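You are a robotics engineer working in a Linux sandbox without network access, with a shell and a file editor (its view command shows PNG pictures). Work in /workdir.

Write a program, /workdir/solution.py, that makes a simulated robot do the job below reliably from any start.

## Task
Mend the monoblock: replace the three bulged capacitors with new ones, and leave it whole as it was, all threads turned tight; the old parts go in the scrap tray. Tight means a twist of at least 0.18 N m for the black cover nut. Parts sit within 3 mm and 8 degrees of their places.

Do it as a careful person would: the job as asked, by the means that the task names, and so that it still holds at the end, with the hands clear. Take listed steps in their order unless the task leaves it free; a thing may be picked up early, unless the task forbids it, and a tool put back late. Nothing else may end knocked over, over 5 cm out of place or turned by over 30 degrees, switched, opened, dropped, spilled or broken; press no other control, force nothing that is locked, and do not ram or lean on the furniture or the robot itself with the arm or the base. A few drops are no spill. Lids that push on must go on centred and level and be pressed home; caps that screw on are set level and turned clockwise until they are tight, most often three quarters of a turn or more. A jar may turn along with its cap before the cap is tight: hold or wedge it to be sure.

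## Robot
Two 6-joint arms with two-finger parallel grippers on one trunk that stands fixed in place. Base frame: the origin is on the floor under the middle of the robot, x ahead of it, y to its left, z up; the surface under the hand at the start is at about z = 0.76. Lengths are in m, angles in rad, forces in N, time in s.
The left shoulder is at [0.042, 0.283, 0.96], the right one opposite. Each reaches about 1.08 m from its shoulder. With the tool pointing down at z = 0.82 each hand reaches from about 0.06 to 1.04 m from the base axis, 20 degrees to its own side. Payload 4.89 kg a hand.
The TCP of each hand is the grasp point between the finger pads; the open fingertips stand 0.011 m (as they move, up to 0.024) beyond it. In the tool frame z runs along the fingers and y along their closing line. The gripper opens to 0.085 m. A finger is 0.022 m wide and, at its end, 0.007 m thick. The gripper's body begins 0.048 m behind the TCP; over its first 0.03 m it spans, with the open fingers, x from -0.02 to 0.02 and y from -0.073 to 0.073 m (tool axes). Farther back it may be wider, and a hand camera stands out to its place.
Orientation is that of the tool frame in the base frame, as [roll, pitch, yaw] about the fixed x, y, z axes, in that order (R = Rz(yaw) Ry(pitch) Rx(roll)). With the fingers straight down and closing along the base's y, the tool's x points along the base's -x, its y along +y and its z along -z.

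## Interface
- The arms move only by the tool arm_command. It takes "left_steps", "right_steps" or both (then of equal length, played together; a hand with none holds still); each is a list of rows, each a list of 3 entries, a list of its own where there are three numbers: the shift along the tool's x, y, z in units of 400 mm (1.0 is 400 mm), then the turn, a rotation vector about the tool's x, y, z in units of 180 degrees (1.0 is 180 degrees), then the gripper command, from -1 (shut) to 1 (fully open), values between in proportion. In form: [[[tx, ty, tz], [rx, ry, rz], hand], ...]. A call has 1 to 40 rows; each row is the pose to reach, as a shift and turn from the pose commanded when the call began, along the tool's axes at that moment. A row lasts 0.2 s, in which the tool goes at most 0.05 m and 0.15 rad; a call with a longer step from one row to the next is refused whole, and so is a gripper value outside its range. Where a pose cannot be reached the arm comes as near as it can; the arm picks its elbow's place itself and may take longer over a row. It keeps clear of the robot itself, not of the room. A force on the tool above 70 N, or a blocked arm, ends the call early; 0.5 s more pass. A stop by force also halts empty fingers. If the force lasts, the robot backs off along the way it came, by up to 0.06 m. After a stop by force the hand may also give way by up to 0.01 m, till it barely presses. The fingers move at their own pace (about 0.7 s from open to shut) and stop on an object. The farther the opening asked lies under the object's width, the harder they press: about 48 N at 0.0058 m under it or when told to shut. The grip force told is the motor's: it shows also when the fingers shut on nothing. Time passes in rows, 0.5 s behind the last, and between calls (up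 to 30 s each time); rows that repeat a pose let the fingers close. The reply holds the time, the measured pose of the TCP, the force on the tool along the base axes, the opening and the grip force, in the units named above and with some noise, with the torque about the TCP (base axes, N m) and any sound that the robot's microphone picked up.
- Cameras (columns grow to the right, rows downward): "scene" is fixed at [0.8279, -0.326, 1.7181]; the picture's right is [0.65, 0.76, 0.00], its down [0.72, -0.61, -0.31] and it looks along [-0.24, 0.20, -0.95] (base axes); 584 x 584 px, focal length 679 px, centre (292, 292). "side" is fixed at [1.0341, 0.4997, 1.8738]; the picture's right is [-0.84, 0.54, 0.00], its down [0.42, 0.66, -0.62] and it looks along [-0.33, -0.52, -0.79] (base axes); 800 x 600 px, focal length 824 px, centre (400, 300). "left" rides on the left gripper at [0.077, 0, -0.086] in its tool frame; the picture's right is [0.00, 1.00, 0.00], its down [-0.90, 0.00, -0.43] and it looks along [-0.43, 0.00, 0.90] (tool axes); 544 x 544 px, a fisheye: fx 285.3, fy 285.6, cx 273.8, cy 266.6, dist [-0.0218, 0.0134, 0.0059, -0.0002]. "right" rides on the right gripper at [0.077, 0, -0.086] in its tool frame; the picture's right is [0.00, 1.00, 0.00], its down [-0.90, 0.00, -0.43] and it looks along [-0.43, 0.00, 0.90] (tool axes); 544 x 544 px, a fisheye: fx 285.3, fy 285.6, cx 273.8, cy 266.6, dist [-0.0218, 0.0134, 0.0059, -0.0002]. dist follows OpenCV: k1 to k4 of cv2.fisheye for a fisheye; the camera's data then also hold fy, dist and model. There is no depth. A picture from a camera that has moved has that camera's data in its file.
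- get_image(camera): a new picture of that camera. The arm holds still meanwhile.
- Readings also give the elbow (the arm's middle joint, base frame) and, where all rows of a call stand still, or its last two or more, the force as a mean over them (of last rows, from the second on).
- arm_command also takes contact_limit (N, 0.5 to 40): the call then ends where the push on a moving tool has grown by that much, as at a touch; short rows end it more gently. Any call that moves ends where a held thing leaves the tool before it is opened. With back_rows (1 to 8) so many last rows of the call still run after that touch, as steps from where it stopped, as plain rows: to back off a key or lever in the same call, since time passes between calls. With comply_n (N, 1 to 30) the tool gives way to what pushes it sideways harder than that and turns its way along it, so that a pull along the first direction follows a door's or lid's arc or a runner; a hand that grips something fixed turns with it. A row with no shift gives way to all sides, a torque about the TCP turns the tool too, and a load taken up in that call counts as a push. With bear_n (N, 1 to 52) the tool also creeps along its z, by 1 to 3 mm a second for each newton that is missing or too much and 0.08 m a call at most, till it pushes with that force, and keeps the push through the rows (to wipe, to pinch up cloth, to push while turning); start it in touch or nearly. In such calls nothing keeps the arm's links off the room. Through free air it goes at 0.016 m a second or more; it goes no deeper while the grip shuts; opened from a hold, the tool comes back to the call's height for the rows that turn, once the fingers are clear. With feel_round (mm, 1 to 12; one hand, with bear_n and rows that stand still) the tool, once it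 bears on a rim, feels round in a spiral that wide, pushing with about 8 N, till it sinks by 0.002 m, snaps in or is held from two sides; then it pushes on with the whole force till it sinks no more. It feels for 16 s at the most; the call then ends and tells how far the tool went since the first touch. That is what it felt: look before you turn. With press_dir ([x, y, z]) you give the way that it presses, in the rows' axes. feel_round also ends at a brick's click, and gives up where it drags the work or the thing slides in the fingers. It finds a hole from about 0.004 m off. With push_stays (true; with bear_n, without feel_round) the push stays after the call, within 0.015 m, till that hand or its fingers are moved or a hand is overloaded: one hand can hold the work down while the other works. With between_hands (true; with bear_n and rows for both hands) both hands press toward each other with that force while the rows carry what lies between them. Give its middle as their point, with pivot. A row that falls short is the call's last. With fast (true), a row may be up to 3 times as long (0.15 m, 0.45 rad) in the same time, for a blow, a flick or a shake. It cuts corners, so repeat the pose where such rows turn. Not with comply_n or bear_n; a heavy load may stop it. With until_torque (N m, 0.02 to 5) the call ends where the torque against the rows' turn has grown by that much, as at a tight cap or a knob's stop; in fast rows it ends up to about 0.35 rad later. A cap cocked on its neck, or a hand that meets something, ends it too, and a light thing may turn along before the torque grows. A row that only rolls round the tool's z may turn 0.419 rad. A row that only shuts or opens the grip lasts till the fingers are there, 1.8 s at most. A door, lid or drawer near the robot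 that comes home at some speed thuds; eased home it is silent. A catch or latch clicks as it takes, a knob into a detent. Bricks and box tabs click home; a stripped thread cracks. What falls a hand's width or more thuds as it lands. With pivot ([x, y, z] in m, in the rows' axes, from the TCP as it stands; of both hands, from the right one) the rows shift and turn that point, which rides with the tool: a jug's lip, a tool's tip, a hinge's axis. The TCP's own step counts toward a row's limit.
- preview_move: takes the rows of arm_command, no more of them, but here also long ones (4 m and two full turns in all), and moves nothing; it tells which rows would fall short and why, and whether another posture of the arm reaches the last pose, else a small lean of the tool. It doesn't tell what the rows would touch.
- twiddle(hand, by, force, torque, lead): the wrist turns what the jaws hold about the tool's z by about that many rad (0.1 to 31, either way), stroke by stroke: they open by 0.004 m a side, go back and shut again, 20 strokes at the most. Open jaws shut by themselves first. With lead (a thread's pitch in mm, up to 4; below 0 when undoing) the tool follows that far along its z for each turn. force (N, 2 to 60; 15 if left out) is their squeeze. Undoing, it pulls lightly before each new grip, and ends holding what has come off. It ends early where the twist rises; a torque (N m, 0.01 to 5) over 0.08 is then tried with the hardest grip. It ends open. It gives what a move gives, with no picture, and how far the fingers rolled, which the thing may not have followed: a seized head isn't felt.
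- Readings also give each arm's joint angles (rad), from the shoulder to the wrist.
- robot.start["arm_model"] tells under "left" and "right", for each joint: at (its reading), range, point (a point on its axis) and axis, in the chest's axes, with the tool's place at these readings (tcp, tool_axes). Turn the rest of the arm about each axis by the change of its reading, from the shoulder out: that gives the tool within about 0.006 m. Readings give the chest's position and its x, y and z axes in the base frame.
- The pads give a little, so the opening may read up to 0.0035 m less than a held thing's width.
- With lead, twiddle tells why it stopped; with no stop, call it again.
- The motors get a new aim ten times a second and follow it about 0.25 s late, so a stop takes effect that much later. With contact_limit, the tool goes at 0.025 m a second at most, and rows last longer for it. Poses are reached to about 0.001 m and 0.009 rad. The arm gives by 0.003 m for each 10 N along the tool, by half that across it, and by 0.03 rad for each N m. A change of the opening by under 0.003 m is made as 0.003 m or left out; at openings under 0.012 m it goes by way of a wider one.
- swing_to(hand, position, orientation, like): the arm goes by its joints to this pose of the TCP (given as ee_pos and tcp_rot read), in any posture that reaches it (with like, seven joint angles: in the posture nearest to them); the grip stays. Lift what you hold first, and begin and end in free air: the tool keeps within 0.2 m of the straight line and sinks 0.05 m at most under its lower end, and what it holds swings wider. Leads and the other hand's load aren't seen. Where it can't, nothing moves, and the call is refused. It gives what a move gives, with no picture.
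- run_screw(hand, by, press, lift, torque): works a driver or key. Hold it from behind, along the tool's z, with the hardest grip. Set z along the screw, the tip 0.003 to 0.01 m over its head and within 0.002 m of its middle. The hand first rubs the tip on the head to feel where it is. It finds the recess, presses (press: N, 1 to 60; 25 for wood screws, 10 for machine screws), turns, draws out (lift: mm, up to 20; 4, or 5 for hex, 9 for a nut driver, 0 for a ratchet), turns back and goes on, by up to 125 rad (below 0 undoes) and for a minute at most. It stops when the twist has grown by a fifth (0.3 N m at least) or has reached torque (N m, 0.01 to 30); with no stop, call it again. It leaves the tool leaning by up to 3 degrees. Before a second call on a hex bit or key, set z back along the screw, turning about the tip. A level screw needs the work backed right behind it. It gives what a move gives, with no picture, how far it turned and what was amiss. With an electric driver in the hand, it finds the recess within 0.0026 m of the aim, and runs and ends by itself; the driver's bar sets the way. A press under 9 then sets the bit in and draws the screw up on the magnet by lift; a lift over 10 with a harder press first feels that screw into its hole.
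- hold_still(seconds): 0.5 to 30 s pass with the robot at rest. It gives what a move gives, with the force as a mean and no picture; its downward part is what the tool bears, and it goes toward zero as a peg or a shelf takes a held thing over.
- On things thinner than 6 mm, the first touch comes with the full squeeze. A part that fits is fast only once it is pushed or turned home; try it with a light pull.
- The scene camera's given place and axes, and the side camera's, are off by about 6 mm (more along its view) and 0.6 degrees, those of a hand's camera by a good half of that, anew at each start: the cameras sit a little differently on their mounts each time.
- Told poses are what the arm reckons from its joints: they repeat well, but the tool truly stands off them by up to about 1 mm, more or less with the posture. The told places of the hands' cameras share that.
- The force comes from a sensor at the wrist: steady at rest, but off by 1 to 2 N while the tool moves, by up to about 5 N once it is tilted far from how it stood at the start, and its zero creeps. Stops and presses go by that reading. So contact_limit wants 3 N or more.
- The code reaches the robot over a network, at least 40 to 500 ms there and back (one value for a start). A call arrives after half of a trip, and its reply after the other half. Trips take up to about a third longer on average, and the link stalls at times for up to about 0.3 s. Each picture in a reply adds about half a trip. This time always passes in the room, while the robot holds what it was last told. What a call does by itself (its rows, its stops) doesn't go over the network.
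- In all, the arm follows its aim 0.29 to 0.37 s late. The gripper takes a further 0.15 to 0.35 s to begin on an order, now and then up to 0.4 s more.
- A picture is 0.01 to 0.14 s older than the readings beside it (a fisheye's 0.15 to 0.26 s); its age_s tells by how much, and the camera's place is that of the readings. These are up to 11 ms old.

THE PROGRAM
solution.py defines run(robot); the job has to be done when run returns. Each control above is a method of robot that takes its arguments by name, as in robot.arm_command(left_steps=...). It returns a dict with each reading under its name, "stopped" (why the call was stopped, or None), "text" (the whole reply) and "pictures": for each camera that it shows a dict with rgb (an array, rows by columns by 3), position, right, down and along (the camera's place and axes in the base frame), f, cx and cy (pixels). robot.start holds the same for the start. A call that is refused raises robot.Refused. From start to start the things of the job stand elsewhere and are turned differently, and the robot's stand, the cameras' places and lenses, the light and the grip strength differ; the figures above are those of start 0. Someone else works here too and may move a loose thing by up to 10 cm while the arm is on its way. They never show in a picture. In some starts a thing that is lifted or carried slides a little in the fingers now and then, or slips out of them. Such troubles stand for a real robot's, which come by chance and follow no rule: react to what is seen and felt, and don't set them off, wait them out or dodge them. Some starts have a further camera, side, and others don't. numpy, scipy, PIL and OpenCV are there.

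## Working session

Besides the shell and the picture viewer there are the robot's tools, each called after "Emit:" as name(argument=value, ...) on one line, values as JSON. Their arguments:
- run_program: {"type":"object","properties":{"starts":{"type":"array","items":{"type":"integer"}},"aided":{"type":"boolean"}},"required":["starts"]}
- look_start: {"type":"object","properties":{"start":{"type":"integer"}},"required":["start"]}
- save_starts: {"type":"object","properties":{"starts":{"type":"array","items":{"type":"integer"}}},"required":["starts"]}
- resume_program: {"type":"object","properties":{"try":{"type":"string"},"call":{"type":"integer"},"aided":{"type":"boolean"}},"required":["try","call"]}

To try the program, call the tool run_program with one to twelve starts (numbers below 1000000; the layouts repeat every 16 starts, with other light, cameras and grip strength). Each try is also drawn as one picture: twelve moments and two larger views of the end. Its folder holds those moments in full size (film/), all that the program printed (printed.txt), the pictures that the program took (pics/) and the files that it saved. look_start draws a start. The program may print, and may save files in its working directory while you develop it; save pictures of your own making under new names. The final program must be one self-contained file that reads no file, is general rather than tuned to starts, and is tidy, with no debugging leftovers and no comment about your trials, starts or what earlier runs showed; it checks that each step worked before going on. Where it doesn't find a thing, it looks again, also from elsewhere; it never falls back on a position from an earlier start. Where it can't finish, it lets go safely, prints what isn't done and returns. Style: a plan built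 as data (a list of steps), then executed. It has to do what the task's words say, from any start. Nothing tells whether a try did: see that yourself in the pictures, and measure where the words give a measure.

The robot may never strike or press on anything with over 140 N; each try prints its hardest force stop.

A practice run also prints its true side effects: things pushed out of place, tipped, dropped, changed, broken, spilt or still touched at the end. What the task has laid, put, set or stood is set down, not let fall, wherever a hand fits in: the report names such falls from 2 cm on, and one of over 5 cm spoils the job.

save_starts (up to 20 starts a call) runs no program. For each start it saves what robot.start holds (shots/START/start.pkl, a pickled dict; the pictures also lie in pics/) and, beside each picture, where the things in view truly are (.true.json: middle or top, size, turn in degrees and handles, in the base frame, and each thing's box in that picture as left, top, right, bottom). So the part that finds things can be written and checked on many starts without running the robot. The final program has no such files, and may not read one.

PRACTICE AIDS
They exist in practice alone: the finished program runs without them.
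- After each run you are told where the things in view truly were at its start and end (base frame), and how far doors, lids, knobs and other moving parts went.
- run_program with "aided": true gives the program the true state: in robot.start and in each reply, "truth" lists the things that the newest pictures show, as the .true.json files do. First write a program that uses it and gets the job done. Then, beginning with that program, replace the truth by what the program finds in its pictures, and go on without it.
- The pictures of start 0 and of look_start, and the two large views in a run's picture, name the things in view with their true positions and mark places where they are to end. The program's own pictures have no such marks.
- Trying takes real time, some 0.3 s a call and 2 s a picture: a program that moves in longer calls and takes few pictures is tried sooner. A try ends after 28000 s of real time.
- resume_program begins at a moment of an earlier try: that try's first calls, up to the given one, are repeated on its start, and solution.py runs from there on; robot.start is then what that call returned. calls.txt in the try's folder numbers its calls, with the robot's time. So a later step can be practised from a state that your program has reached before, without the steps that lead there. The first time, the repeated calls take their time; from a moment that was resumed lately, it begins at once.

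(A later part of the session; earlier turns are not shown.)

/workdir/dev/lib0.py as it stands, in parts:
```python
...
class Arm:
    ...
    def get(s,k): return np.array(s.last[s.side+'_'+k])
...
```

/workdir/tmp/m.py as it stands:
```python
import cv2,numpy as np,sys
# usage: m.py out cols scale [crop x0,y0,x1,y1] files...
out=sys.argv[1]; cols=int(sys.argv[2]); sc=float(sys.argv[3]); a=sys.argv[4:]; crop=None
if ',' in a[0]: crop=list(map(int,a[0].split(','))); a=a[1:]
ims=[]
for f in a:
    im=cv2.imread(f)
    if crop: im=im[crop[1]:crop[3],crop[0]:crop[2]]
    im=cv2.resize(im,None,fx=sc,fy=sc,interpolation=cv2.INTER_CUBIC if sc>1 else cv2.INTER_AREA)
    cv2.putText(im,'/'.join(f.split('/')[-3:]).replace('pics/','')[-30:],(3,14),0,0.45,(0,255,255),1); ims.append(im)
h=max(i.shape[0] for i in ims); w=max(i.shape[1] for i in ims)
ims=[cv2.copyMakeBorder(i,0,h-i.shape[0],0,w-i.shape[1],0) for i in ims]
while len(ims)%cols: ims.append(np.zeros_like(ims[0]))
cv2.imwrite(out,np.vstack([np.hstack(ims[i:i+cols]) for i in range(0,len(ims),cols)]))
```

Emit:
run_program(starts=[0,2,7,11], aided=true)

```text
start 0: the program ran to its end; ended at 37 s after 23 calls; force stops 0; side effects: none; picture: runs/009_start0/film.png
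truly, at the start (base frame, m): finned cover middle [0.738, -0.01, 0.835], turned -90.0 degrees; new capacitor middle [0.645, -0.253, 0.784], turned 47.0 degrees; new capacitor middle [0.845, -0.19, 0.778], turned -49.0 degrees; new capacitor middle [0.646, -0.162, 0.784], turned 46.0 degrees; black cover nut middle [0.738, 0.073, 0.855], turned -90.0 degrees; black cover nut middle [0.738, -0.093, 0.855], turned -90.0 degrees; scrap tray top [0.723, -0.342, 0.776], turned -90.0 degrees; scrap tray middle [0.723, -0.342, 0.784], turned -90.0 degrees; monoblock chassis middle [0.738, -0.007, 0.813], turned -90.0 degrees; teal job board middle [0.708, -0.03, 0.772], turned -90.0 degrees; cross screwdriver middle [0.94, 0.19, 0.775], turned -6.0 degrees; flat screwdriver middle [0.95, 0.135, 0.775], turned 5.0 degrees; sponge middle [0.9, -0.32, 0.776]; steel parts dish middle [0.92, 0.37, 0.781], turned -90.0 degrees; pliers middle [0.94, 0.042, 0.768], turned -10.0 degrees; insulating tape middle [0.89, -0.05, 0.769], turned -90.0 degrees
truly, at the end (base frame, m): finned cover middle [0.738, -0.01, 0.835], turned -90.0 degrees; new capacitor middle [0.639, -0.224, 0.785], turned -170.0 degrees; new capacitor middle [0.845, -0.19, 0.778], turned -49.0 degrees; new capacitor middle [0.646, -0.161, 0.785], turned 46.0 degrees; black cover nut middle [0.738, 0.073, 0.855], turned -90.0 degrees; black cover nut middle [0.738, -0.093, 0.855], turned -90.0 degrees; scrap tray top [0.723, -0.342, 0.776], turned -90.0 degrees; monoblock chassis middle [0.738, -0.007, 0.813], turned -90.0 degrees; teal job board middle [0.708, -0.03, 0.772], turned -90.0 degrees; block battery middle [0.87, -0.152, 0.768], turned -80.0 degrees; insulating tape middle [0.89, -0.05, 0.769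], turned -90.0 degrees; block battery middle [0.929, -0.172, 0.768], turned -110.0 degrees; pliers middle [0.94, 0.042, 0.768], turned -10.0 degrees; insulating tape middle [0.97, -0.06, 0.769], turned -90.0 degrees; scrap tray middle [0.723, -0.342, 0.784], turned -90.0 degrees; glass fuse middle [1.0, -0.15, 0.763], turned -90.0 degrees
 t 2.3 p [0.55   0.4506 1.0497] rot [-3.138  0.002  3.142] F [ 0.4 -0.7  0.2] T [0.11 0.05 0.02] w 0.0853 0.0
 t 6.0 p [ 0.6779 -0.2097  0.93  ] rot [-3.141  0.     1.573] F [ 0.2 -0.5  0.2] T [0.08 0.   0.  ] w 0.0853 0.1
 t 9.8 p [ 0.678  -0.2097  0.9301] rot [ 3.14  0.   -3.14] F [ 0.   0.2 -0.1] T [-0.02 -0.04  0.  ] w 0.0853 0.2
 t 13.5 p [ 0.6779 -0.2097  0.9302] rot [ 3.138  0.001 -1.569] F [ 0.  -0.2 -0.3] T [ 0.03 -0.02  0.  ] w 0.0853 0.0
 t 16.9 p [ 0.678  -0.2096  0.9305] rot [-3.14   0.002 -0.239] F [ 0.5 -0.5  0.1] T [0.06 0.07 0.  ] w 0.0853 0.0
 t 20.3 p [ 0.6783 -0.2096  0.8597] rot [ 3.14   0.003 -1.567] F [ 0.5 -0.1  0.5] T [ 0.02  0.05 -0.01] w 0.0505 0.1
 t 24.1 p [ 0.6785 -0.2094  0.8599] rot [-3.142 -0.002 -3.138] F [ 0.  -0.1  0.8] T [ 0.   -0.02  0.01] w 0.0251 0.1
 t 25.8 p [ 0.7579 -0.2091  0.8804] rot [-3.142 -0.002 -3.136] F [ 0.2 -0.4  0.1] T [0.07 0.01 0.  ] w 0.0 35.3
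 t 27.8 p [ 0.6777 -0.21    0.8802] rot [-3.141  0.502  3.14 ] F [ 1.1 -0.8 -0.2] T [0.06 0.16 0.09] w 0.0853 0.1
 t 30.6 p [ 0.6778 -0.2096  0.9004] rot [-3.142 -0.499  3.141] F [-0.2  0.6 -0.4] T [-0.01 -0.07 -0.01] w 0.0853 0.1
 t 33.8 p [ 0.6783 -0.21    0.9003] rot [ 3.14  -0.501 -1.939] F [-1.   1.1  0. ] T [-0.14 -0.12  0.06] w 0.0853 0.1
 t 37.1 p [ 0.738  -0.0927  0.91  ] rot [ 3.14  0.   -3.14] F [ 0.2 -0.4 -0.3] T [0.03 0.   0.  ] w 0.0853 0.1
real 41.831430196762085 1798861139.1149576

start 2: the program ran to its end; ended at 40 s after 23 calls; force stops 0; side effects: none; picture: runs/009_start2/film.png
truly, at the start (base frame, m): finned cover middle [0.838, -0.01, 0.835], turned -90.0 degrees; new capacitor middle [0.824, -0.142, 0.784], turned 87.0 degrees; new capacitor middle [0.736, -0.165, 0.784], turned -55.0 degrees; new capacitor middle [0.946, 0.022, 0.772], turned 31.0 degrees; black cover nut middle [0.838, 0.073, 0.855], turned -90.0 degrees; black cover nut middle [0.838, -0.093, 0.855], turned -90.0 degrees; scrap tray top [0.825, -0.326, 0.776], turned 70.0 degrees; scrap tray middle [0.825, -0.326, 0.784], turned 70.0 degrees; monoblock chassis middle [0.838, -0.007, 0.813], turned -90.0 degrees; teal job board middle [0.808, -0.03, 0.772], turned -90.0 degrees
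truly, at the end (base frame, m): finned cover middle [0.838, -0.01, 0.835], turned -90.0 degrees; new capacitor middle [0.824, -0.142, 0.784], turned 87.0 degrees; new capacitor middle [0.736, -0.165, 0.784], turned -55.0 degrees; new capacitor middle [0.946, 0.022, 0.772], turned 31.0 degrees; black cover nut middle [0.838, 0.073, 0.855], turned -90.0 degrees; black cover nut middle [0.838, -0.093, 0.855], turned -90.0 degrees; scrap tray top [0.825, -0.326, 0.776], turned 70.0 degrees; monoblock chassis middle [0.838, -0.007, 0.813], turned -90.0 degrees; teal job board middle [0.808, -0.03, 0.772], turned -90.0 degrees; block battery middle [0.97, -0.152, 0.768], turned -80.0 degrees; insulating tape middle [0.99, -0.05, 0.769], turned -90.0 degrees; block battery middle [1.029, -0.172, 0.768], turned -110.0 degrees; scrap tray middle [0.825, -0.326, 0.784], turned 70.0 degrees; pliers middle [1.04, 0.042, 0.768], turned -10.0 degrees; insulating tape middle [1.07, -0.06, 0.769], turned -90.0 degrees; glass fuse middle [1.1, -0.15, 0.763], turned -90.0 degrees
 t 2.2 p [0.5494 0.4507 1.0497] rot [-3.134  0.    -3.141] F [ 0.4 -0.2 -0.1] T [ 0.04  0.06 -0.01] w 0.0851 0.1
 t 6.0 p [ 0.7779 -0.2097  0.9301] rot [ 3.138 -0.005  1.573] F [-0.2 -0.7  0.6] T [ 0.11 -0.03  0.  ] w 0.0851 0.1
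 t 10.0 p [ 0.7778 -0.2096  0.9302] rot [-3.141  0.    -3.14 ] F [ 0.2  0.2 -0.2] T [-0.03  0.06  0.01] w 0.0851 0.1
 t 14.1 p [ 0.7777 -0.2095  0.9302] rot [ 3.138  0.002 -1.572] F [0.3 0.3 0.8] T [-0.02  0.06  0.02] w 0.0851 0.0
 t 17.7 p [ 0.7775 -0.2095  0.9301] rot [-3.14   0.002 -0.241] F [ 0.6 -0.1  0.1] T [0.03 0.1  0.02] w 0.0851 0.1
 t 21.4 p [ 0.7783 -0.21    0.86  ] rot [ 3.14   0.004 -1.566] F [ 0.3  0.7 -0.2] T [-0.07  0.06  0.  ] w 0.0504 0.0
 t 25.4 p [ 0.7784 -0.21    0.8603] rot [-3.14  0.    3.14] F [0.6 0.5 0.4] T [-0.05  0.1   0.03] w 0.0252 0.1
 t 27.5 p [ 0.8577 -0.2098  0.8801] rot [-3.14  0.    3.14] F [-0.3  0.2  0.3] T [-0.01 -0.03  0.  ] w 0.0 29.5
 t 29.8 p [ 0.7781 -0.2096  0.8805] rot [-3.138  0.497 -3.14 ] F [0.  0.2 0.2] T [ 0.03  0.05 -0.04] w 0.0851 0.0
 t 32.9 p [ 0.7783 -0.2096  0.9004] rot [-3.14  -0.499  3.14 ] F [0.4 0.  0.2] T [0.02 0.04 0.05] w 0.0851 0.0
 t 36.4 p [ 0.7781 -0.2093  0.9006] rot [-3.135 -0.501 -1.944] F [ 1.9  0.  -0.3] T [ 0.04  0.27 -0.1 ] w 0.0851 0.0
 t 40.0 p [ 0.8385 -0.0925  0.9107] rot [ 3.141  0.002 -3.14 ] F [ 0.  -0.2  0. ] T [ 0.05  0.03 -0.02] w 0.0851 0.0
real 44.546452045440674 1798861139.5691826

start 7: the program ran to its end; ended at 47 s after 23 calls; force stops 0; side effects: none; picture: runs/009_start7/film.png
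truly, at the start (base frame, m): finned cover middle [0.838, -0.01, 0.835], turned -90.0 degrees; new capacitor middle [0.723, -0.184, 0.785], turned 25.0 degrees; new capacitor middle [0.946, 0.009, 0.772], turned -159.0 degrees; new capacitor middle [0.781, -0.145, 0.785], turned -30.0 degrees; black cover nut middle [0.838, 0.073, 0.855], turned -90.0 degrees; black cover nut middle [0.838, -0.093, 0.855], turned -90.0 degrees; scrap tray top [0.769, -0.316, 0.776], turned -88.0 degrees; monoblock chassis middle [0.838, -0.007, 0.813], turned -90.0 degrees; teal job board middle [0.808, -0.03, 0.772], turned -90.0 degrees; scrap tray middle [0.769, -0.316, 0.784], turned -88.0 degrees
truly, at the end (base frame, m): finned cover middle [0.838, -0.01, 0.835], turned -90.0 degrees; new capacitor middle [0.723, -0.184, 0.785], turned 25.0 degrees; new capacitor middle [0.946, 0.009, 0.772], turned -159.0 degrees; new capacitor middle [0.781, -0.145, 0.785], turned -30.0 degrees; black cover nut middle [0.838, 0.073, 0.855], turned -90.0 degrees; black cover nut middle [0.838, -0.093, 0.855], turned -90.0 degrees; scrap tray top [0.769, -0.316, 0.776], turned -88.0 degrees; monoblock chassis middle [0.838, -0.007, 0.813], turned -90.0 degrees; teal job board middle [0.808, -0.03, 0.772], turned -90.0 degrees; block battery middle [0.97, -0.152, 0.768], turned -80.0 degrees; insulating tape middle [0.99, -0.05, 0.769], turned -90.0 degrees; block battery middle [1.029, -0.172, 0.768], turned -110.0 degrees; scrap tray middle [0.769, -0.316, 0.784], turned -88.0 degrees; pliers middle [1.04, 0.042, 0.768], turned -10.0 degrees; insulating tape middle [1.07, -0.06, 0.769], turned -90.0 degrees; glass fuse middle [1.1, -0.15, 0.763], turned -90.0 degrees
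 t 2.5 p [0.5497 0.4501 1.0501] rot [-3.138  0.     3.14 ] F [ 0.4 -0.9 -0.3] T [ 0.12  0.07 -0.01] w 0.0851 0.0
 t 6.5 p [ 0.7775 -0.2099  0.9291] rot [-3.141  0.004  1.573] F [-0.6 -0.2 -0.5] T [ 0.02 -0.09  0.02] w 0.0851 0.0
 t 11.1 p [ 0.7774 -0.2099  0.9292] rot [-3.14  -0.002  3.138] F [ 0.   0.1 -0.1] T [ 0.   -0.01  0.02] w 0.0851 0.0
 t 15.8 p [ 0.7774 -0.2099  0.9292] rot [-3.14  -0.001 -1.571] F [-0.2 -0.3 -0.5] T [ 0.03 -0.03  0.01] w 0.0851 0.0
 t 20.0 p [ 0.7774 -0.2099  0.9291] rot [ 3.141 -0.004 -0.243] F [-0.3  0.1 -0.2] T [-0.01 -0.04  0.01] w 0.0851 0.0
 t 24.3 p [ 0.7774 -0.2096  0.8597] rot [ 3.138  0.    -1.571] F [ 0.  -0.6  0.1] T [ 0.08 -0.01  0.02] w 0.0504 0.2
 t 28.9 p [ 0.7772 -0.2094  0.8597] rot [3.14  0.    3.142] F [ 0.  -0.1  0. ] T [ 0.02 -0.02  0.02] w 0.0253 0.0
 t 31.4 p [ 0.8569 -0.2096  0.8794] rot [ 3.14  0.   -3.14] F [-0.4 -0.5 -0.9] T [ 0.07 -0.06  0.01] w 0.0 31.5
 t 34.2 p [ 0.7773 -0.2094  0.8794] rot [-3.141  0.499 -3.14 ] F [ 0.4  1.6 -0.9] T [-0.18 -0.02 -0.11] w 0.0847 0.1
 t 37.7 p [ 0.7774 -0.2098  0.8999] rot [-3.141 -0.501  3.141] F [-0.9 -0.1 -0.2] T [ 0.   -0.1   0.01] w 0.0847 0.0
 t 41.7 p [ 0.7773 -0.2095  0.9   ] rot [ 3.135 -0.503 -1.939] F [-1.2  0.9 -0.2] T [-0.11 -0.12  0.08] w 0.0847 0.0
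 t 45.9 p [ 0.8376 -0.0925  0.9096] rot [ 3.14  -0.002  3.14 ] F [-0.3 -0.5 -0.2] T [ 0.06 -0.03  0.01] w 0.0847 0.1
real 49.09597420692444 1798861140.8487911

start 11: the program ran to its end; ended at 38 s after 23 calls; force stops 0; side effects: none; picture: runs/009_start11/film.png
truly, at the start (base frame, m): finned cover middle [0.888, -0.11, 0.835], turned -90.0 degrees; new capacitor middle [0.986, -0.2, 0.778], turned -106.0 degrees; new capacitor middle [0.779, -0.14, 0.784], turned -10.0 degrees; new capacitor middle [0.787, -0.297, 0.784], turned 14.0 degrees; black cover nut middle [0.888, -0.027, 0.855], turned -90.0 degrees; black cover nut middle [0.888, -0.193, 0.855], turned -90.0 degrees; scrap tray top [0.873, -0.442, 0.776], turned -90.0 degrees; scrap tray middle [0.873, -0.442, 0.784], turned -90.0 degrees; teal job board middle [0.858, -0.13, 0.772], turned -90.0 degrees
truly, at the end (base frame, m): finned cover middle [0.888, -0.11, 0.835], turned -90.0 degrees; new capacitor middle [0.986, -0.2, 0.778], turned -106.0 degrees; new capacitor middle [0.78, -0.14, 0.785], turned -10.0 degrees; new capacitor middle [0.787, -0.296, 0.785], turned 14.0 degrees; black cover nut middle [0.888, -0.027, 0.855], turned -90.0 degrees; black cover nut middle [0.888, -0.193, 0.855], turned -90.0 degrees; scrap tray top [0.873, -0.442, 0.776], turned -90.0 degrees; monoblock chassis middle [0.888, -0.107, 0.813], turned -90.0 degrees; teal job board middle [0.858, -0.13, 0.772], turned -90.0 degrees; block battery middle [1.02, -0.252, 0.768], turned -80.0 degrees; insulating tape middle [1.04, -0.15, 0.769], turned -90.0 degrees; block battery middle [1.079, -0.272, 0.768], turned -110.0 degrees; pliers middle [1.09, -0.058, 0.768], turned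 -10.0 degrees; insulating tape middle [1.12, -0.16, 0.769], turned -90.0 degrees; scrap tray middle [0.873, -0.442, 0.784], turned -90.0 degrees; glass fuse middle [1.15, -0.25, 0.763], turned -90.0 degrees
 t 2.7 p [0.5498 0.4508 1.0497] rot [-3.138  0.002  3.141] F [ 0.2 -0.2  0. ] T [ 0.    0.04 -0.02] w 0.0853 0.2
 t 6.4 p [ 0.8279 -0.3094  0.9294] rot [-3.138 -0.002  1.569] F [0.3 0.2 0.4] T [-0.03  0.04  0.  ] w 0.0853 0.0
 t 10.3 p [ 0.8279 -0.3094  0.9298] rot [-3.14   0.     3.138] F [0.1 0.1 0.2] T [-0.04  0.01  0.  ] w 0.0853 0.2
 t 14.1 p [ 0.828  -0.3093  0.9299] rot [-3.14   0.    -1.574] F [0.2 0.1 0. ] T [-0.03  0.03 -0.01] w 0.0853 0.0
 t 17.6 p [ 0.8283 -0.309   0.9302] rot [-3.14  -0.002 -0.241] F [ 0.3  0.  -0.2] T [0.   0.04 0.  ] w 0.0853 0.2
 t 21.0 p [ 0.8282 -0.3096  0.86  ] rot [ 3.141  0.003 -1.573] F [ 0.7 -0.1  0.7] T [0.01 0.11 0.01] w 0.0505 0.0
 t 24.8 p [ 0.8282 -0.3094  0.8598] rot [3.14 0.   3.14] F [0.8 0.  0.4] T [-0.01  0.12  0.  ] w 0.0252 0.1
 t 26.7 p [ 0.9074 -0.3095  0.8793] rot [3.14 0.   3.14] F [-0.3  0.2  0.2] T [-0.04 -0.06  0.  ] w 0.0 27.7
 t 28.7 p [ 0.828  -0.3096  0.8799] rot [3.138 0.501 3.138] F [ 0.1 -0.5 -0.1] T [ 0.06  0.02 -0.02] w 0.0847 0.0
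 t 31.6 p [ 0.8274 -0.3097  0.8999] rot [-3.14  -0.494  3.139] F [0.1 0.6 0.3] T [-0.07 -0.01  0.11] w 0.0847 0.1
 t 34.9 p [ 0.8272 -0.3091  0.8999] rot [-3.141 -0.501 -1.944] F [0.6 0.1 0.4] T [-0.02  0.03 -0.03] w 0.0847 0.0
 t 38.3 p [ 0.8876 -0.1926  0.91  ] rot [-3.142  0.     3.14 ] F [0.2 0.1 0. ] T [-0.02  0.03  0.01] w 0.0847 0.2
real 42.94567537307739 1798861139.2964873
```

```bash
cd /workdir; tail -n 2 runs/0{09,10,11,12}*/printed.txt
```

```text
==> runs/009_start0/printed.txt <==
 t 37.1 p [ 0.738  -0.0927  0.91  ] rot [ 3.14  0.   -3.14] F [ 0.2 -0.4 -0.3] T [0.03 0.   0.  ] w 0.0853 0.1
real 41.831430196762085 1798861139.1149576

==> runs/009_start11/printed.txt <==
 t 38.3 p [ 0.8876 -0.1926  0.91  ] rot [-3.142  0.     3.14 ] F [0.2 0.1 0. ] T [-0.02  0.03  0.01] w 0.0847 0.2
real 42.94567537307739 1798861139.2964873

==> runs/009_start2/printed.txt <==
 t 40.0 p [ 0.8385 -0.0925  0.9107] rot [ 3.141  0.002 -3.14 ] F [ 0.  -0.2  0. ] T [ 0.05  0.03 -0.02] w 0.0851 0.0
real 44.546452045440674 1798861139.5691826

==> runs/009_start7/printed.txt <==
 t 45.9 p [ 0.8376 -0.0925  0.9096] rot [ 3.14  -0.002  3.14 ] F [-0.3 -0.5 -0.2] T [ 0.06 -0.03  0.01] w 0.0847 0.1
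real 49.09597420692444 1798861140.8487911tail: cannot open 'runs/010*/printed.txt' for reading: No such file or directory
tail: cannot open 'runs/011*/printed.txt' for reading: No such file or directory
tail: cannot open 'runs/012*/printed.txt' for reading: No such file or directory
```

```bash
cd /workdir; cat > tmp/ba.py <<'E'
import pickle,glob,sys,numpy as np,cv2,time
from scipy.spatial.transform import Rotation as Rot
from scipy.optimize import least_squares
np.set_printoptions(precision=3,suppress=True,linewidth=150)
def axes(p): return np.stack([p['right'],p['down'],p['along']],1)
def proj(p,Pc):
    r=np.hypot(Pc[...,0],Pc[...,1])+1e-12; th=np.arctan2(r,Pc[...,2]); k=p['dist']; t2=th*th
    d=th*(1+t2*(k[0]+t2*(k[1]+t2*(k[2]+t2*k[3]))))/r
    return np.stack([p['cx']+p['f']*Pc[...,0]*d,p['cy']+p['fy']*Pc[...,1]*d],-1)
def unproj(p,uv):
    x=(uv[...,0]-p['cx'])/p['f']; y=(uv[...,1]-p['cy'])/p['fy']; rd=np.hypot(x,y)+1e-12; th=rd.copy(); k=p['dist']
    for i in range(8):
        t2=th*th; th=rd/(1+t2*(k[0]+t2*(k[1]+t2*(k[2]+t2*k[3]))))
    return np.stack([x/rd*np.sin(th),y/rd*np.sin(th),np.cos(th)],-1)
for run in ['009_start0','009_start2','009_start7','009_start11']:
    rs=[pickle.load(open(f,'rb')) for f in sorted(glob.glob(f'runs/{run}/k*.pkl'))]
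    print(run,{k:v for k,v in rs[0]['pictures']['right'].items() if k in('f','fy','cx','cy','dist')},rs[0]['pictures']['right']['rgb'].shape)
    for r in rs:
        p=r['pictures']['right']; R=Rot.from_euler('xyz',r['right_tcp_rot']).as_matrix()
        print(r['t'],R.T@(p['position']-r['right_ee_pos'])*1000,np.degrees(Rot.from_matrix(R.T@axes(p)).as_euler('xyz')),p['age_s'],[t['centre'] for t in r['truth'] if 'capac' in t['name']][:1] if run.endswith('t0') else '')
E
python3 tmp/ba.py; P=runs/009_start2/pics; ls $P | grep png | tr '\n' ' '; python3 tmp/m.py tmp/a.jpg 4 0.9 runs/009_start{0,2,7,11}/pics/003_right.png runs/009_start{0,2,7,11}/pics/016_right.png
```

```text
009_start0 {'f': 285.3, 'cx': 273.8, 'cy': 266.6, 'fy': 285.6, 'dist': array([-0.022,  0.013,  0.006, -0.   ])} (544, 544, 3)
000_left.png 000_right.png 000_scene.png 000_side.png 004_right.png 006_right.png 009_right.png 011_right.png 014_right.png 016_right.png 019_right.png 021_right.png 024_right.png 026_right.png 029_right.png Traceback (most recent call last):
  File "/workdir/tmp/ba.py", line 19, in <module>
    p=r['pictures']['right']; R=Rot.from_euler('xyz',r['right_tcp_rot']).as_matrix()
                                                     ~^^^^^^^^^^^^^^^^^
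KeyError: 'right_tcp_rot'
[ WARN:0@0.008] global loadsave.cpp:275 findDecoder imread_('runs/009_start0/pics/003_right.png'): can't open/read file: check file path/integrity
Traceback (most recent call last):
  File "/workdir/tmp/m.py", line 9, in <module>
    im=cv2.resize(im,None,fx=sc,fy=sc,interpolation=cv2.INTER_CUBIC if sc>1 else cv2.INTER_AREA)
cv2.error: OpenCV(4.12.0) /io/opencv/modules/imgproc/src/resize.cpp:4208: error: (-215:Assertion failed) !ssize.empty() in function 'resize'
```

```bash
cd /workdir; python3 -c "
import pickle
r=pickle.load(open('runs/009_start0/k00.pkl','rb')); print({k:v for k,v in r.items() if k not in('pictures','truth')})
import glob
for f in sorted(glob.glob('runs/009_start0/k*.pkl')):
    r=pickle.load(open(f,'rb')); print(f,[(t['centre'],t['yaw']) for t in r['truth'] if 'capac' in t['name']])
for s in range(16):
    st=pickle.load(open(f'shots/{s}/start.pkl','rb'))
    for c in ['left','right']:
        p=st['pictures'][c]
        from scipy.spatial.transform import Rotation as Rot
        import numpy as np
        R=Rot.from_euler('xyz',st[c+'_tcp_rot']).as_matrix()
        print(s,c,p['rgb'].shape,p['f'],p.get('fy'),p['cx'],p['cy'],p.get('dist'),(R.T@(p['position']-st[c+'_ee_pos'])*1000).round(1),np.degrees(Rot.from_matrix(R.T@np.stack([p['right'],p['down'],p['along']],1)).as_euler('xyz')).round(2))
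"; python3 tmp/m.py tmp/a.jpg 4 0.9 runs/009_start{0,2,7,11}/pics/004_right.png runs/009_start{0,2,7,11}/pics/016_right.png
```

```text
{'stopped': None, 'text': 'taken', 'taken': ''}
runs/009_start0/k00.pkl [([0.645, -0.253, 0.784], 47.0), ([0.845, -0.19, 0.778], -49.0), ([0.646, -0.161, 0.784], 46.0)]
runs/009_start0/k01.pkl [([0.645, -0.253, 0.784], 47.0), ([0.845, -0.19, 0.778], -49.0), ([0.646, -0.161, 0.784], 46.0)]
runs/009_start0/k02.pkl [([0.645, -0.253, 0.784], 47.0), ([0.845, -0.19, 0.778], -49.0), ([0.646, -0.161, 0.784], 46.0)]
runs/009_start0/k03.pkl [([0.645, -0.253, 0.784], 47.0), ([0.845, -0.19, 0.778], -49.0), ([0.646, -0.161, 0.784], 46.0)]
runs/009_start0/k04.pkl [([0.639, -0.224, 0.785], -170.0), ([0.845, -0.19, 0.778], -49.0), ([0.646, -0.161, 0.785], 46.0)]
runs/009_start0/k05.pkl [([0.639, -0.224, 0.785], -170.0), ([0.845, -0.19, 0.778], -49.0), ([0.646, -0.161, 0.785], 46.0)]
runs/009_start0/k06.pkl [([0.639, -0.224, 0.785], -170.0), ([0.845, -0.19, 0.778], -49.0), ([0.646, -0.161, 0.785], 46.0)]
runs/009_start0/k07.pkl [([0.639, -0.224, 0.785], -170.0), ([0.845, -0.19, 0.778], -49.0), ([0.646, -0.161, 0.785], 46.0)]
runs/009_start0/k08.pkl [([0.639, -0.224, 0.785], -170.0), ([0.845, -0.19, 0.778], -49.0), ([0.646, -0.161, 0.785], 46.0)]
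runs/009_start0/k09.pkl [([0.639, -0.224, 0.785], -170.0), ([0.845, -0.19, 0.778], -49.0), ([0.646, -0.161, 0.785], 46.0)]
runs/009_start0/k10.pkl [([0.639, -0.224, 0.785], -170.0), ([0.845, -0.19, 0.778], -49.0), ([0.646, -0.161, 0.785], 46.0)]
0 left (544, 544, 3) 285.3 285.6 273.8 266.6 [-0.0218  0.0134  0.0059 -0.0002] [ 77.5   0.2 -86.7] [-2.545e+01 -8.000e-02  9.005e+01]
0 right (544, 544, 3) 285.3 285.6 273.8 266.6 [-0.0218  0.0134  0.0059 -0.0002] [ 75.9  -0.1 -86.1] [-2.547e+01 -5.000e-02  9.001e+01]
1 left (544, 544, 3) 285.3 285.6 273.8 266.6 [-0.0218  0.0134  0.0059 -0.0002] [ 77.6   0.1 -86.6] [-2.537e+01  7.000e-02  8.994e+01]
1 right (544, 544, 3) 285.3 285.6 273.8 266.6 [-0.0218  0.0134  0.0059 -0.0002] [ 76.   -0.2 -85.7] [-2.542e+01  3.000e-02  8.995e+01]
2 left (544, 544, 3) 285.3 285.6 273.8 266.6 [-0.0218  0.0134  0.0059 -0.0002] [ 77.7   0.1 -86.7] [-2.559e+01  1.000e-02  8.980e+01]
2 right (544, 544, 3) 285.3 285.6 273.8 266.6 [-0.0218  0.0134  0.0059 -0.0002] [ 76.    0.3 -85.7] [-25.61   0.    89.85]
3 left (544, 544, 3) 285.3 285.6 273.8 266.6 [-0.0218  0.0134  0.0059 -0.0002] [ 77.2   0.4 -86.4] [-2.550e+01 -4.000e-02  8.996e+01]
3 right (544, 544, 3) 285.3 285.6 273.8 266.6 [-0.0218  0.0134  0.0059 -0.0002] [ 75.9   0.  -86.5] [-2.553e+01 -2.000e-02  8.992e+01]
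4 left (544, 544, 3) 285.3 285.6 273.8 266.6 [-0.0218  0.0134  0.0059 -0.0002] [ 77.8   0.2 -86.8] [-25.48   0.11  89.95]
4 right (544, 544, 3) 285.3 285.6 273.8 266.6 [-0.0218  0.0134  0.0059 -0.0002] [ 76.2   0.2 -86. ] [-2.556e+01  5.000e-02  8.994e+01]
5 left (544, 544, 3) 285.3 285.6 273.8 266.6 [-0.0218  0.0134  0.0059 -0.0002] [ 77.5   0.5 -86.7] [-2.544e+01 -4.000e-02  8.993e+01]
5 right (544, 544, 3) 285.3 285.6 273.8 266.6 [-0.0218  0.0134  0.0059 -0.0002] [ 75.9   0.2 -86.1] [-2.549e+01 -7.000e-02  8.982e+01]
6 left (544, 544, 3) 285.3 285.6 273.8 266.6 [-0.0218  0.0134  0.0059 -0.0002] [ 77.7   0.1 -86.7] [-2.544e+01  1.000e-02  8.994e+01]
6 right (544, 544, 3) 285.3 285.6 273.8 266.6 [-0.0218  0.0134  0.0059 -0.0002] [ 76.3  -0.1 -86.1] [-2.552e+01 -2.000e-02  8.999e+01]
7 left (544, 544, 3) 285.3 285.6 273.8 266.6 [-0.0218  0.0134  0.0059 -0.0002] [ 77.8   0.1 -86.6] [-2.544e+01 -3.000e-02  8.987e+01]
7 right (544, 544, 3) 285.3 285.6 273.8 266.6 [-0.0218  0.0134  0.0059 -0.0002] [ 76.1  -0.3 -86.3] [-2.533e+01  6.000e-02  8.988e+01]
8 left (544, 544, 3) 285.3 285.6 273.8 266.6 [-0.0218  0.0134  0.0059 -0.0002] [ 77.5   0.3 -86.8] [-2.545e+01  1.000e-02  8.995e+01]
8 right (544, 544, 3) 285.3 285.6 273.8 266.6 [-0.0218  0.0134  0.0059 -0.0002] [ 76.1   0.  -86.3] [-2.543e+01 -3.000e-02  8.991e+01]
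9 left (544, 544, 3) 285.3 285.6 273.8 266.6 [-0.0218  0.0134  0.0059 -0.0002] [ 77.5   0.1 -86.7] [-2.547e+01  6.000e-02  8.993e+01]
9 right (544, 544, 3) 285.3 285.6 273.8 266.6 [-0.0218  0.0134  0.0059 -0.0002] [ 76.2  -0.2 -86. ] [-2.553e+01  8.000e-02  8.985e+01]
10 left (544, 544, 3) 285.3 285.6 273.8 266.6 [-0.0218  0.0134  0.0059 -0.0002] [ 77.5   0.  -86.9] [-2.553e+01 -3.000e-02  8.995e+01]
10 right (544, 544, 3) 285.3 285.6 273.8 266.6 [-0.0218  0.0134  0.0059 -0.0002] [ 76.1   0.  -86.1] [-2.553e+01  7.000e-02  9.002e+01]
11 left (544, 544, 3) 285.3 285.6 273.8 266.6 [-0.0218  0.0134  0.0059 -0.0002] [ 77.1   0.7 -85.7] [-2.550e+01 -3.000e-02  9.004e+01]
11 right (544, 544, 3) 285.3 285.6 273.8 266.6 [-0.0218  0.0134  0.0059 -0.0002] [ 76.    0.1 -86.4] [-2.544e+01  7.000e-02  9.000e+01]
12 left (544, 544, 3) 285.3 285.6 273.8 266.6 [-0.0218  0.0134  0.0059 -0.0002] [ 77.5  -0.  -86.3] [-2.556e+01  3.000e-02  8.998e+01]
12 right (544, 544, 3) 285.3 285.6 273.8 266.6 [-0.0218  0.0134  0.0059 -0.0002] [ 75.8   0.3 -86.3] [-25.54  -0.    90.03]
13 left (544, 544, 3) 285.3 285.6 273.8 266.6 [-0.0218  0.0134  0.0059 -0.0002] [ 77.7   0.4 -86.6] [-2.556e+01  6.000e-02  9.005e+01]
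13 right (544, 544, 3) 285.3 285.6 273.8 266.6 [-0.0218  0.0134  0.0059 -0.0002] [ 76.   -0.1 -86. ] [-25.53   0.1   89.97]
14 left (544, 544, 3) 285.3 285.6 273.8 266.6 [-0.0218  0.0134  0.0059 -0.0002] [ 77.7   0.4 -86.4] [-2.552e+01 -1.000e-02  9.008e+01]
14 right (544, 544, 3) 285.3 285.6 273.8 266.6 [-0.0218  0.0134  0.0059 -0.0002] [ 76.2  -0.2 -86.1] [-25.48  -0.    90.05]
15 left (544, 544, 3) 285.3 285.6 273.8 266.6 [-0.0218  0.0134  0.0059 -0.0002] [ 77.6   0.6 -87. ] [-2.544e+01  5.000e-02  8.998e+01]
15 right (544, 544, 3) 285.3 285.6 273.8 266.6 [-0.0218  0.0134  0.0059 -0.0002] [ 75.9   0.2 -85.8] [-2.551e+01 -1.000e-02  9.004e+01][ WARN:0@0.068] global loadsave.cpp:275 findDecoder imread_('runs/009_start7/pics/016_right.png'): can't open/read file: check file path/integrity
Traceback (most recent call last):
  File "/workdir/tmp/m.py", line 9, in <module>
    im=cv2.resize(im,None,fx=sc,fy=sc,interpolation=cv2.INTER_CUBIC if sc>1 else cv2.INTER_AREA)
cv2.error: OpenCV(4.12.0) /io/opencv/modules/imgproc/src/resize.cpp:4208: error: (-215:Assertion failed) !ssize.empty() in function 'resize'
```

View /workdir/tmp/a.jpg

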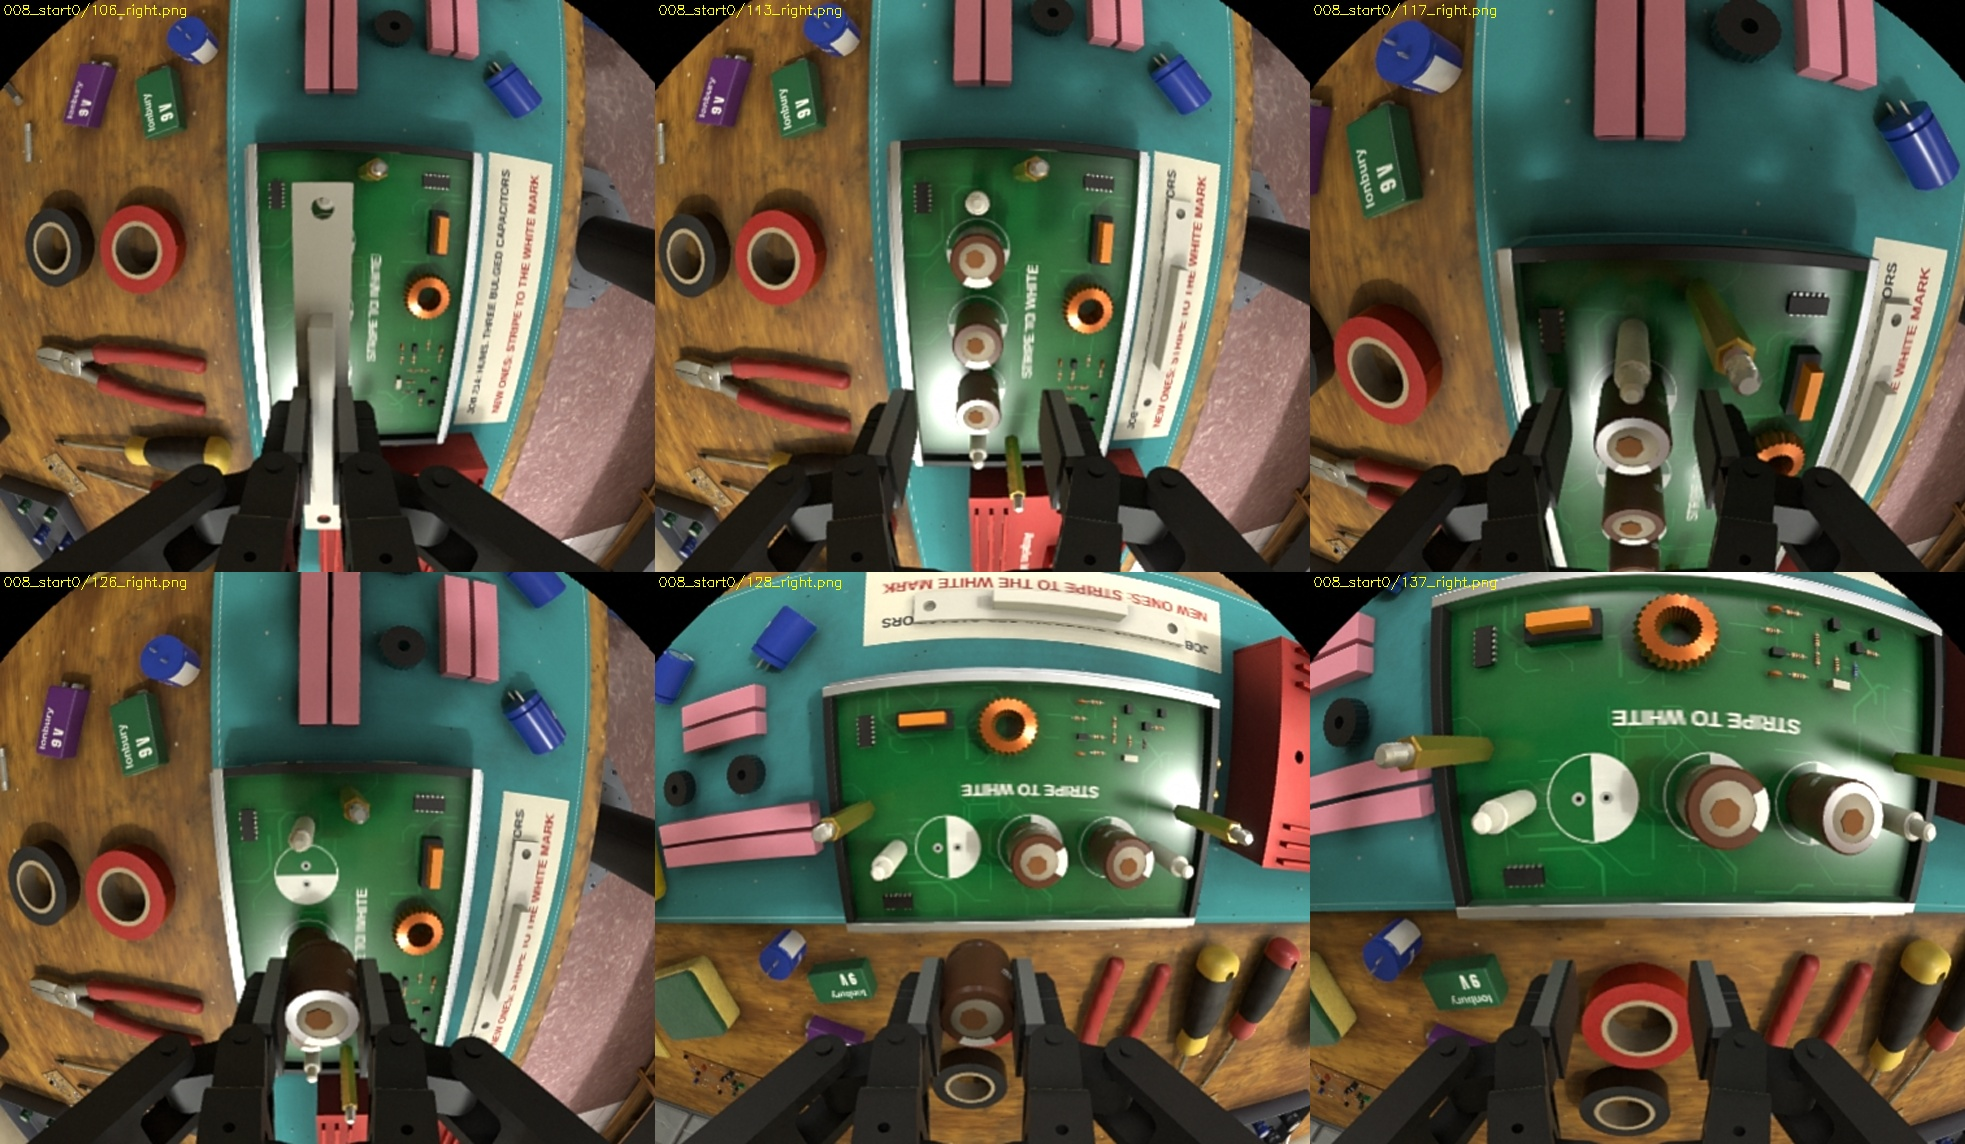

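```bash
cd /workdir; cat > tmp/ba.py <<'E'
import pickle,glob,sys,numpy as np,cv2,time,re
from scipy.spatial.transform import Rotation as Rot
from scipy.optimize import least_squares
np.set_printoptions(precision=2,suppress=True,linewidth=150)
def axes(p): return Rot.from_matrix(np.stack([p['right'],p['down'],p['along']],1)).as_matrix()
def proj(p,Pc):
    r=np.hypot(Pc[...,0],Pc[...,1])+1e-12; th=np.arctan2(r,Pc[...,2]); k=p['dist']; t2=th*th
    d=th*(1+t2*(k[0]+t2*(k[1]+t2*(k[2]+t2*k[3]))))/r
    return np.stack([p['cx']+p['f']*Pc[...,0]*d,p['cy']+p['fy']*Pc[...,1]*d],-1)
def unproj(p,uv):
    x=(uv[...,0]-p['cx'])/p['f']; y=(uv[...,1]-p['cy'])/p['fy']; rd=np.hypot(x,y)+1e-12; th=rd.copy(); k=p['dist']
    for i in range(8):
        t2=th*th; th=rd/(1+t2*(k[0]+t2*(k[1]+t2*(k[2]+t2*k[3]))))
    return np.stack([x/rd*np.sin(th),y/rd*np.sin(th),np.cos(th)],-1)
def load(run):
    ps=[pickle.load(open(f,'rb')) for f in sorted(glob.glob(f'runs/{run}/k*.pkl'))]
    L=[l for l in open(f'runs/{run}/printed.txt') if l.startswith(' t ')][1:]
    out=[]
    for r,l in zip(ps,L):
        v=[np.array(list(map(float,x.split()))) for x in re.findall(r'\[(.*?)\]',l)]
        p=r['pictures']['right']; p['tp']=v[0]; p['tR']=Rot.from_euler('xyz',v[1]).as_matrix(); p['truth']=r['truth']; p['w']=float(l.split()[-2]); out.append(p)
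    return out
if __name__=='__main__':
  for run in ['009_start0','009_start2']:
    for p in load(run):
        print(p['tR'].T@(p['position']-p['tp'])*1000,np.degrees(Rot.from_matrix(p['tR'].T@axes(p)).as_euler('xyz')),p['age_s'])
  ims=[]
  for run in ['009_start0','009_start2','009_start7','009_start11']:
    ps=load(run); ims.append(np.vstack([ps[0]['rgb'][:,:,::-1],ps[5]['rgb'][:,:,::-1]]))
  cv2.imwrite('tmp/a.jpg',cv2.resize(np.hstack(ims),None,fx=0.9,fy=0.9,interpolation=cv2.INTER_AREA))
E
python3 tmp/ba.py
```

```text
[ 75.9    0.02 -86.1 ] [-25.57  -0.    90.06] 0.178
[ 76.1    0.06 -85.8 ] [-25.49  -0.1   90.09] 0.165
[ 76.11   0.05 -85.98] [-25.4  -0.   90.1] 0.172
[ 76.13   0.   -86.15] [-25.46   0.11  90.08] 0.169
[ 76.44   0.03 -86.13] [-25.49   0.06  90.05] 0.177
[ 75.97  -0.19 -85.95] [-25.49  -0.13  90.01] 0.174
[ 75.97  -0.04 -85.85] [-25.5   -0.11  90.08] 0.18
[ 76.05  -0.02 -86.12] [-25.52  -0.02  89.97] 0.18
[ 75.89  -0.18 -85.96] [-25.46  -0.04  90.06] 0.179
[ 75.75   0.02 -86.21] [-25.4   -0.01  90.  ] 0.177
[ 75.9   -0.04 -86.1 ] [-25.44  -0.09  90.03] 0.184
[ 76.13   0.08 -86.12] [-25.5    0.07  89.88] 0.206
[ 75.8   -0.03 -86.3 ] [-25.57   0.11  89.94] 0.231
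[ 76.13   0.02 -85.95] [-25.49  -0.11  89.9 ] 0.216
[ 76.13  -0.15 -86.05] [-25.4   -0.07  89.88] 0.222
[ 75.66  -0.2  -86.4 ] [-25.47  -0.08  89.86] 0.229
[ 75.9    0.14 -86.1 ] [-25.6    0.02  89.87] 0.234
[ 76.1    0.04 -86.5 ] [-25.58   0.01  89.85] 0.23
[ 75.79  -0.14 -86.16] [-25.58   0.03  89.92] 0.226
[ 75.76   0.02 -86.15] [-25.61  -0.1   89.85] 0.228
[ 76.02  -0.03 -86.29] [-25.55  -0.14  89.96] 0.211
[ 76.03   0.07 -86.15] [-25.54  -0.03  89.8 ] 0.215
```

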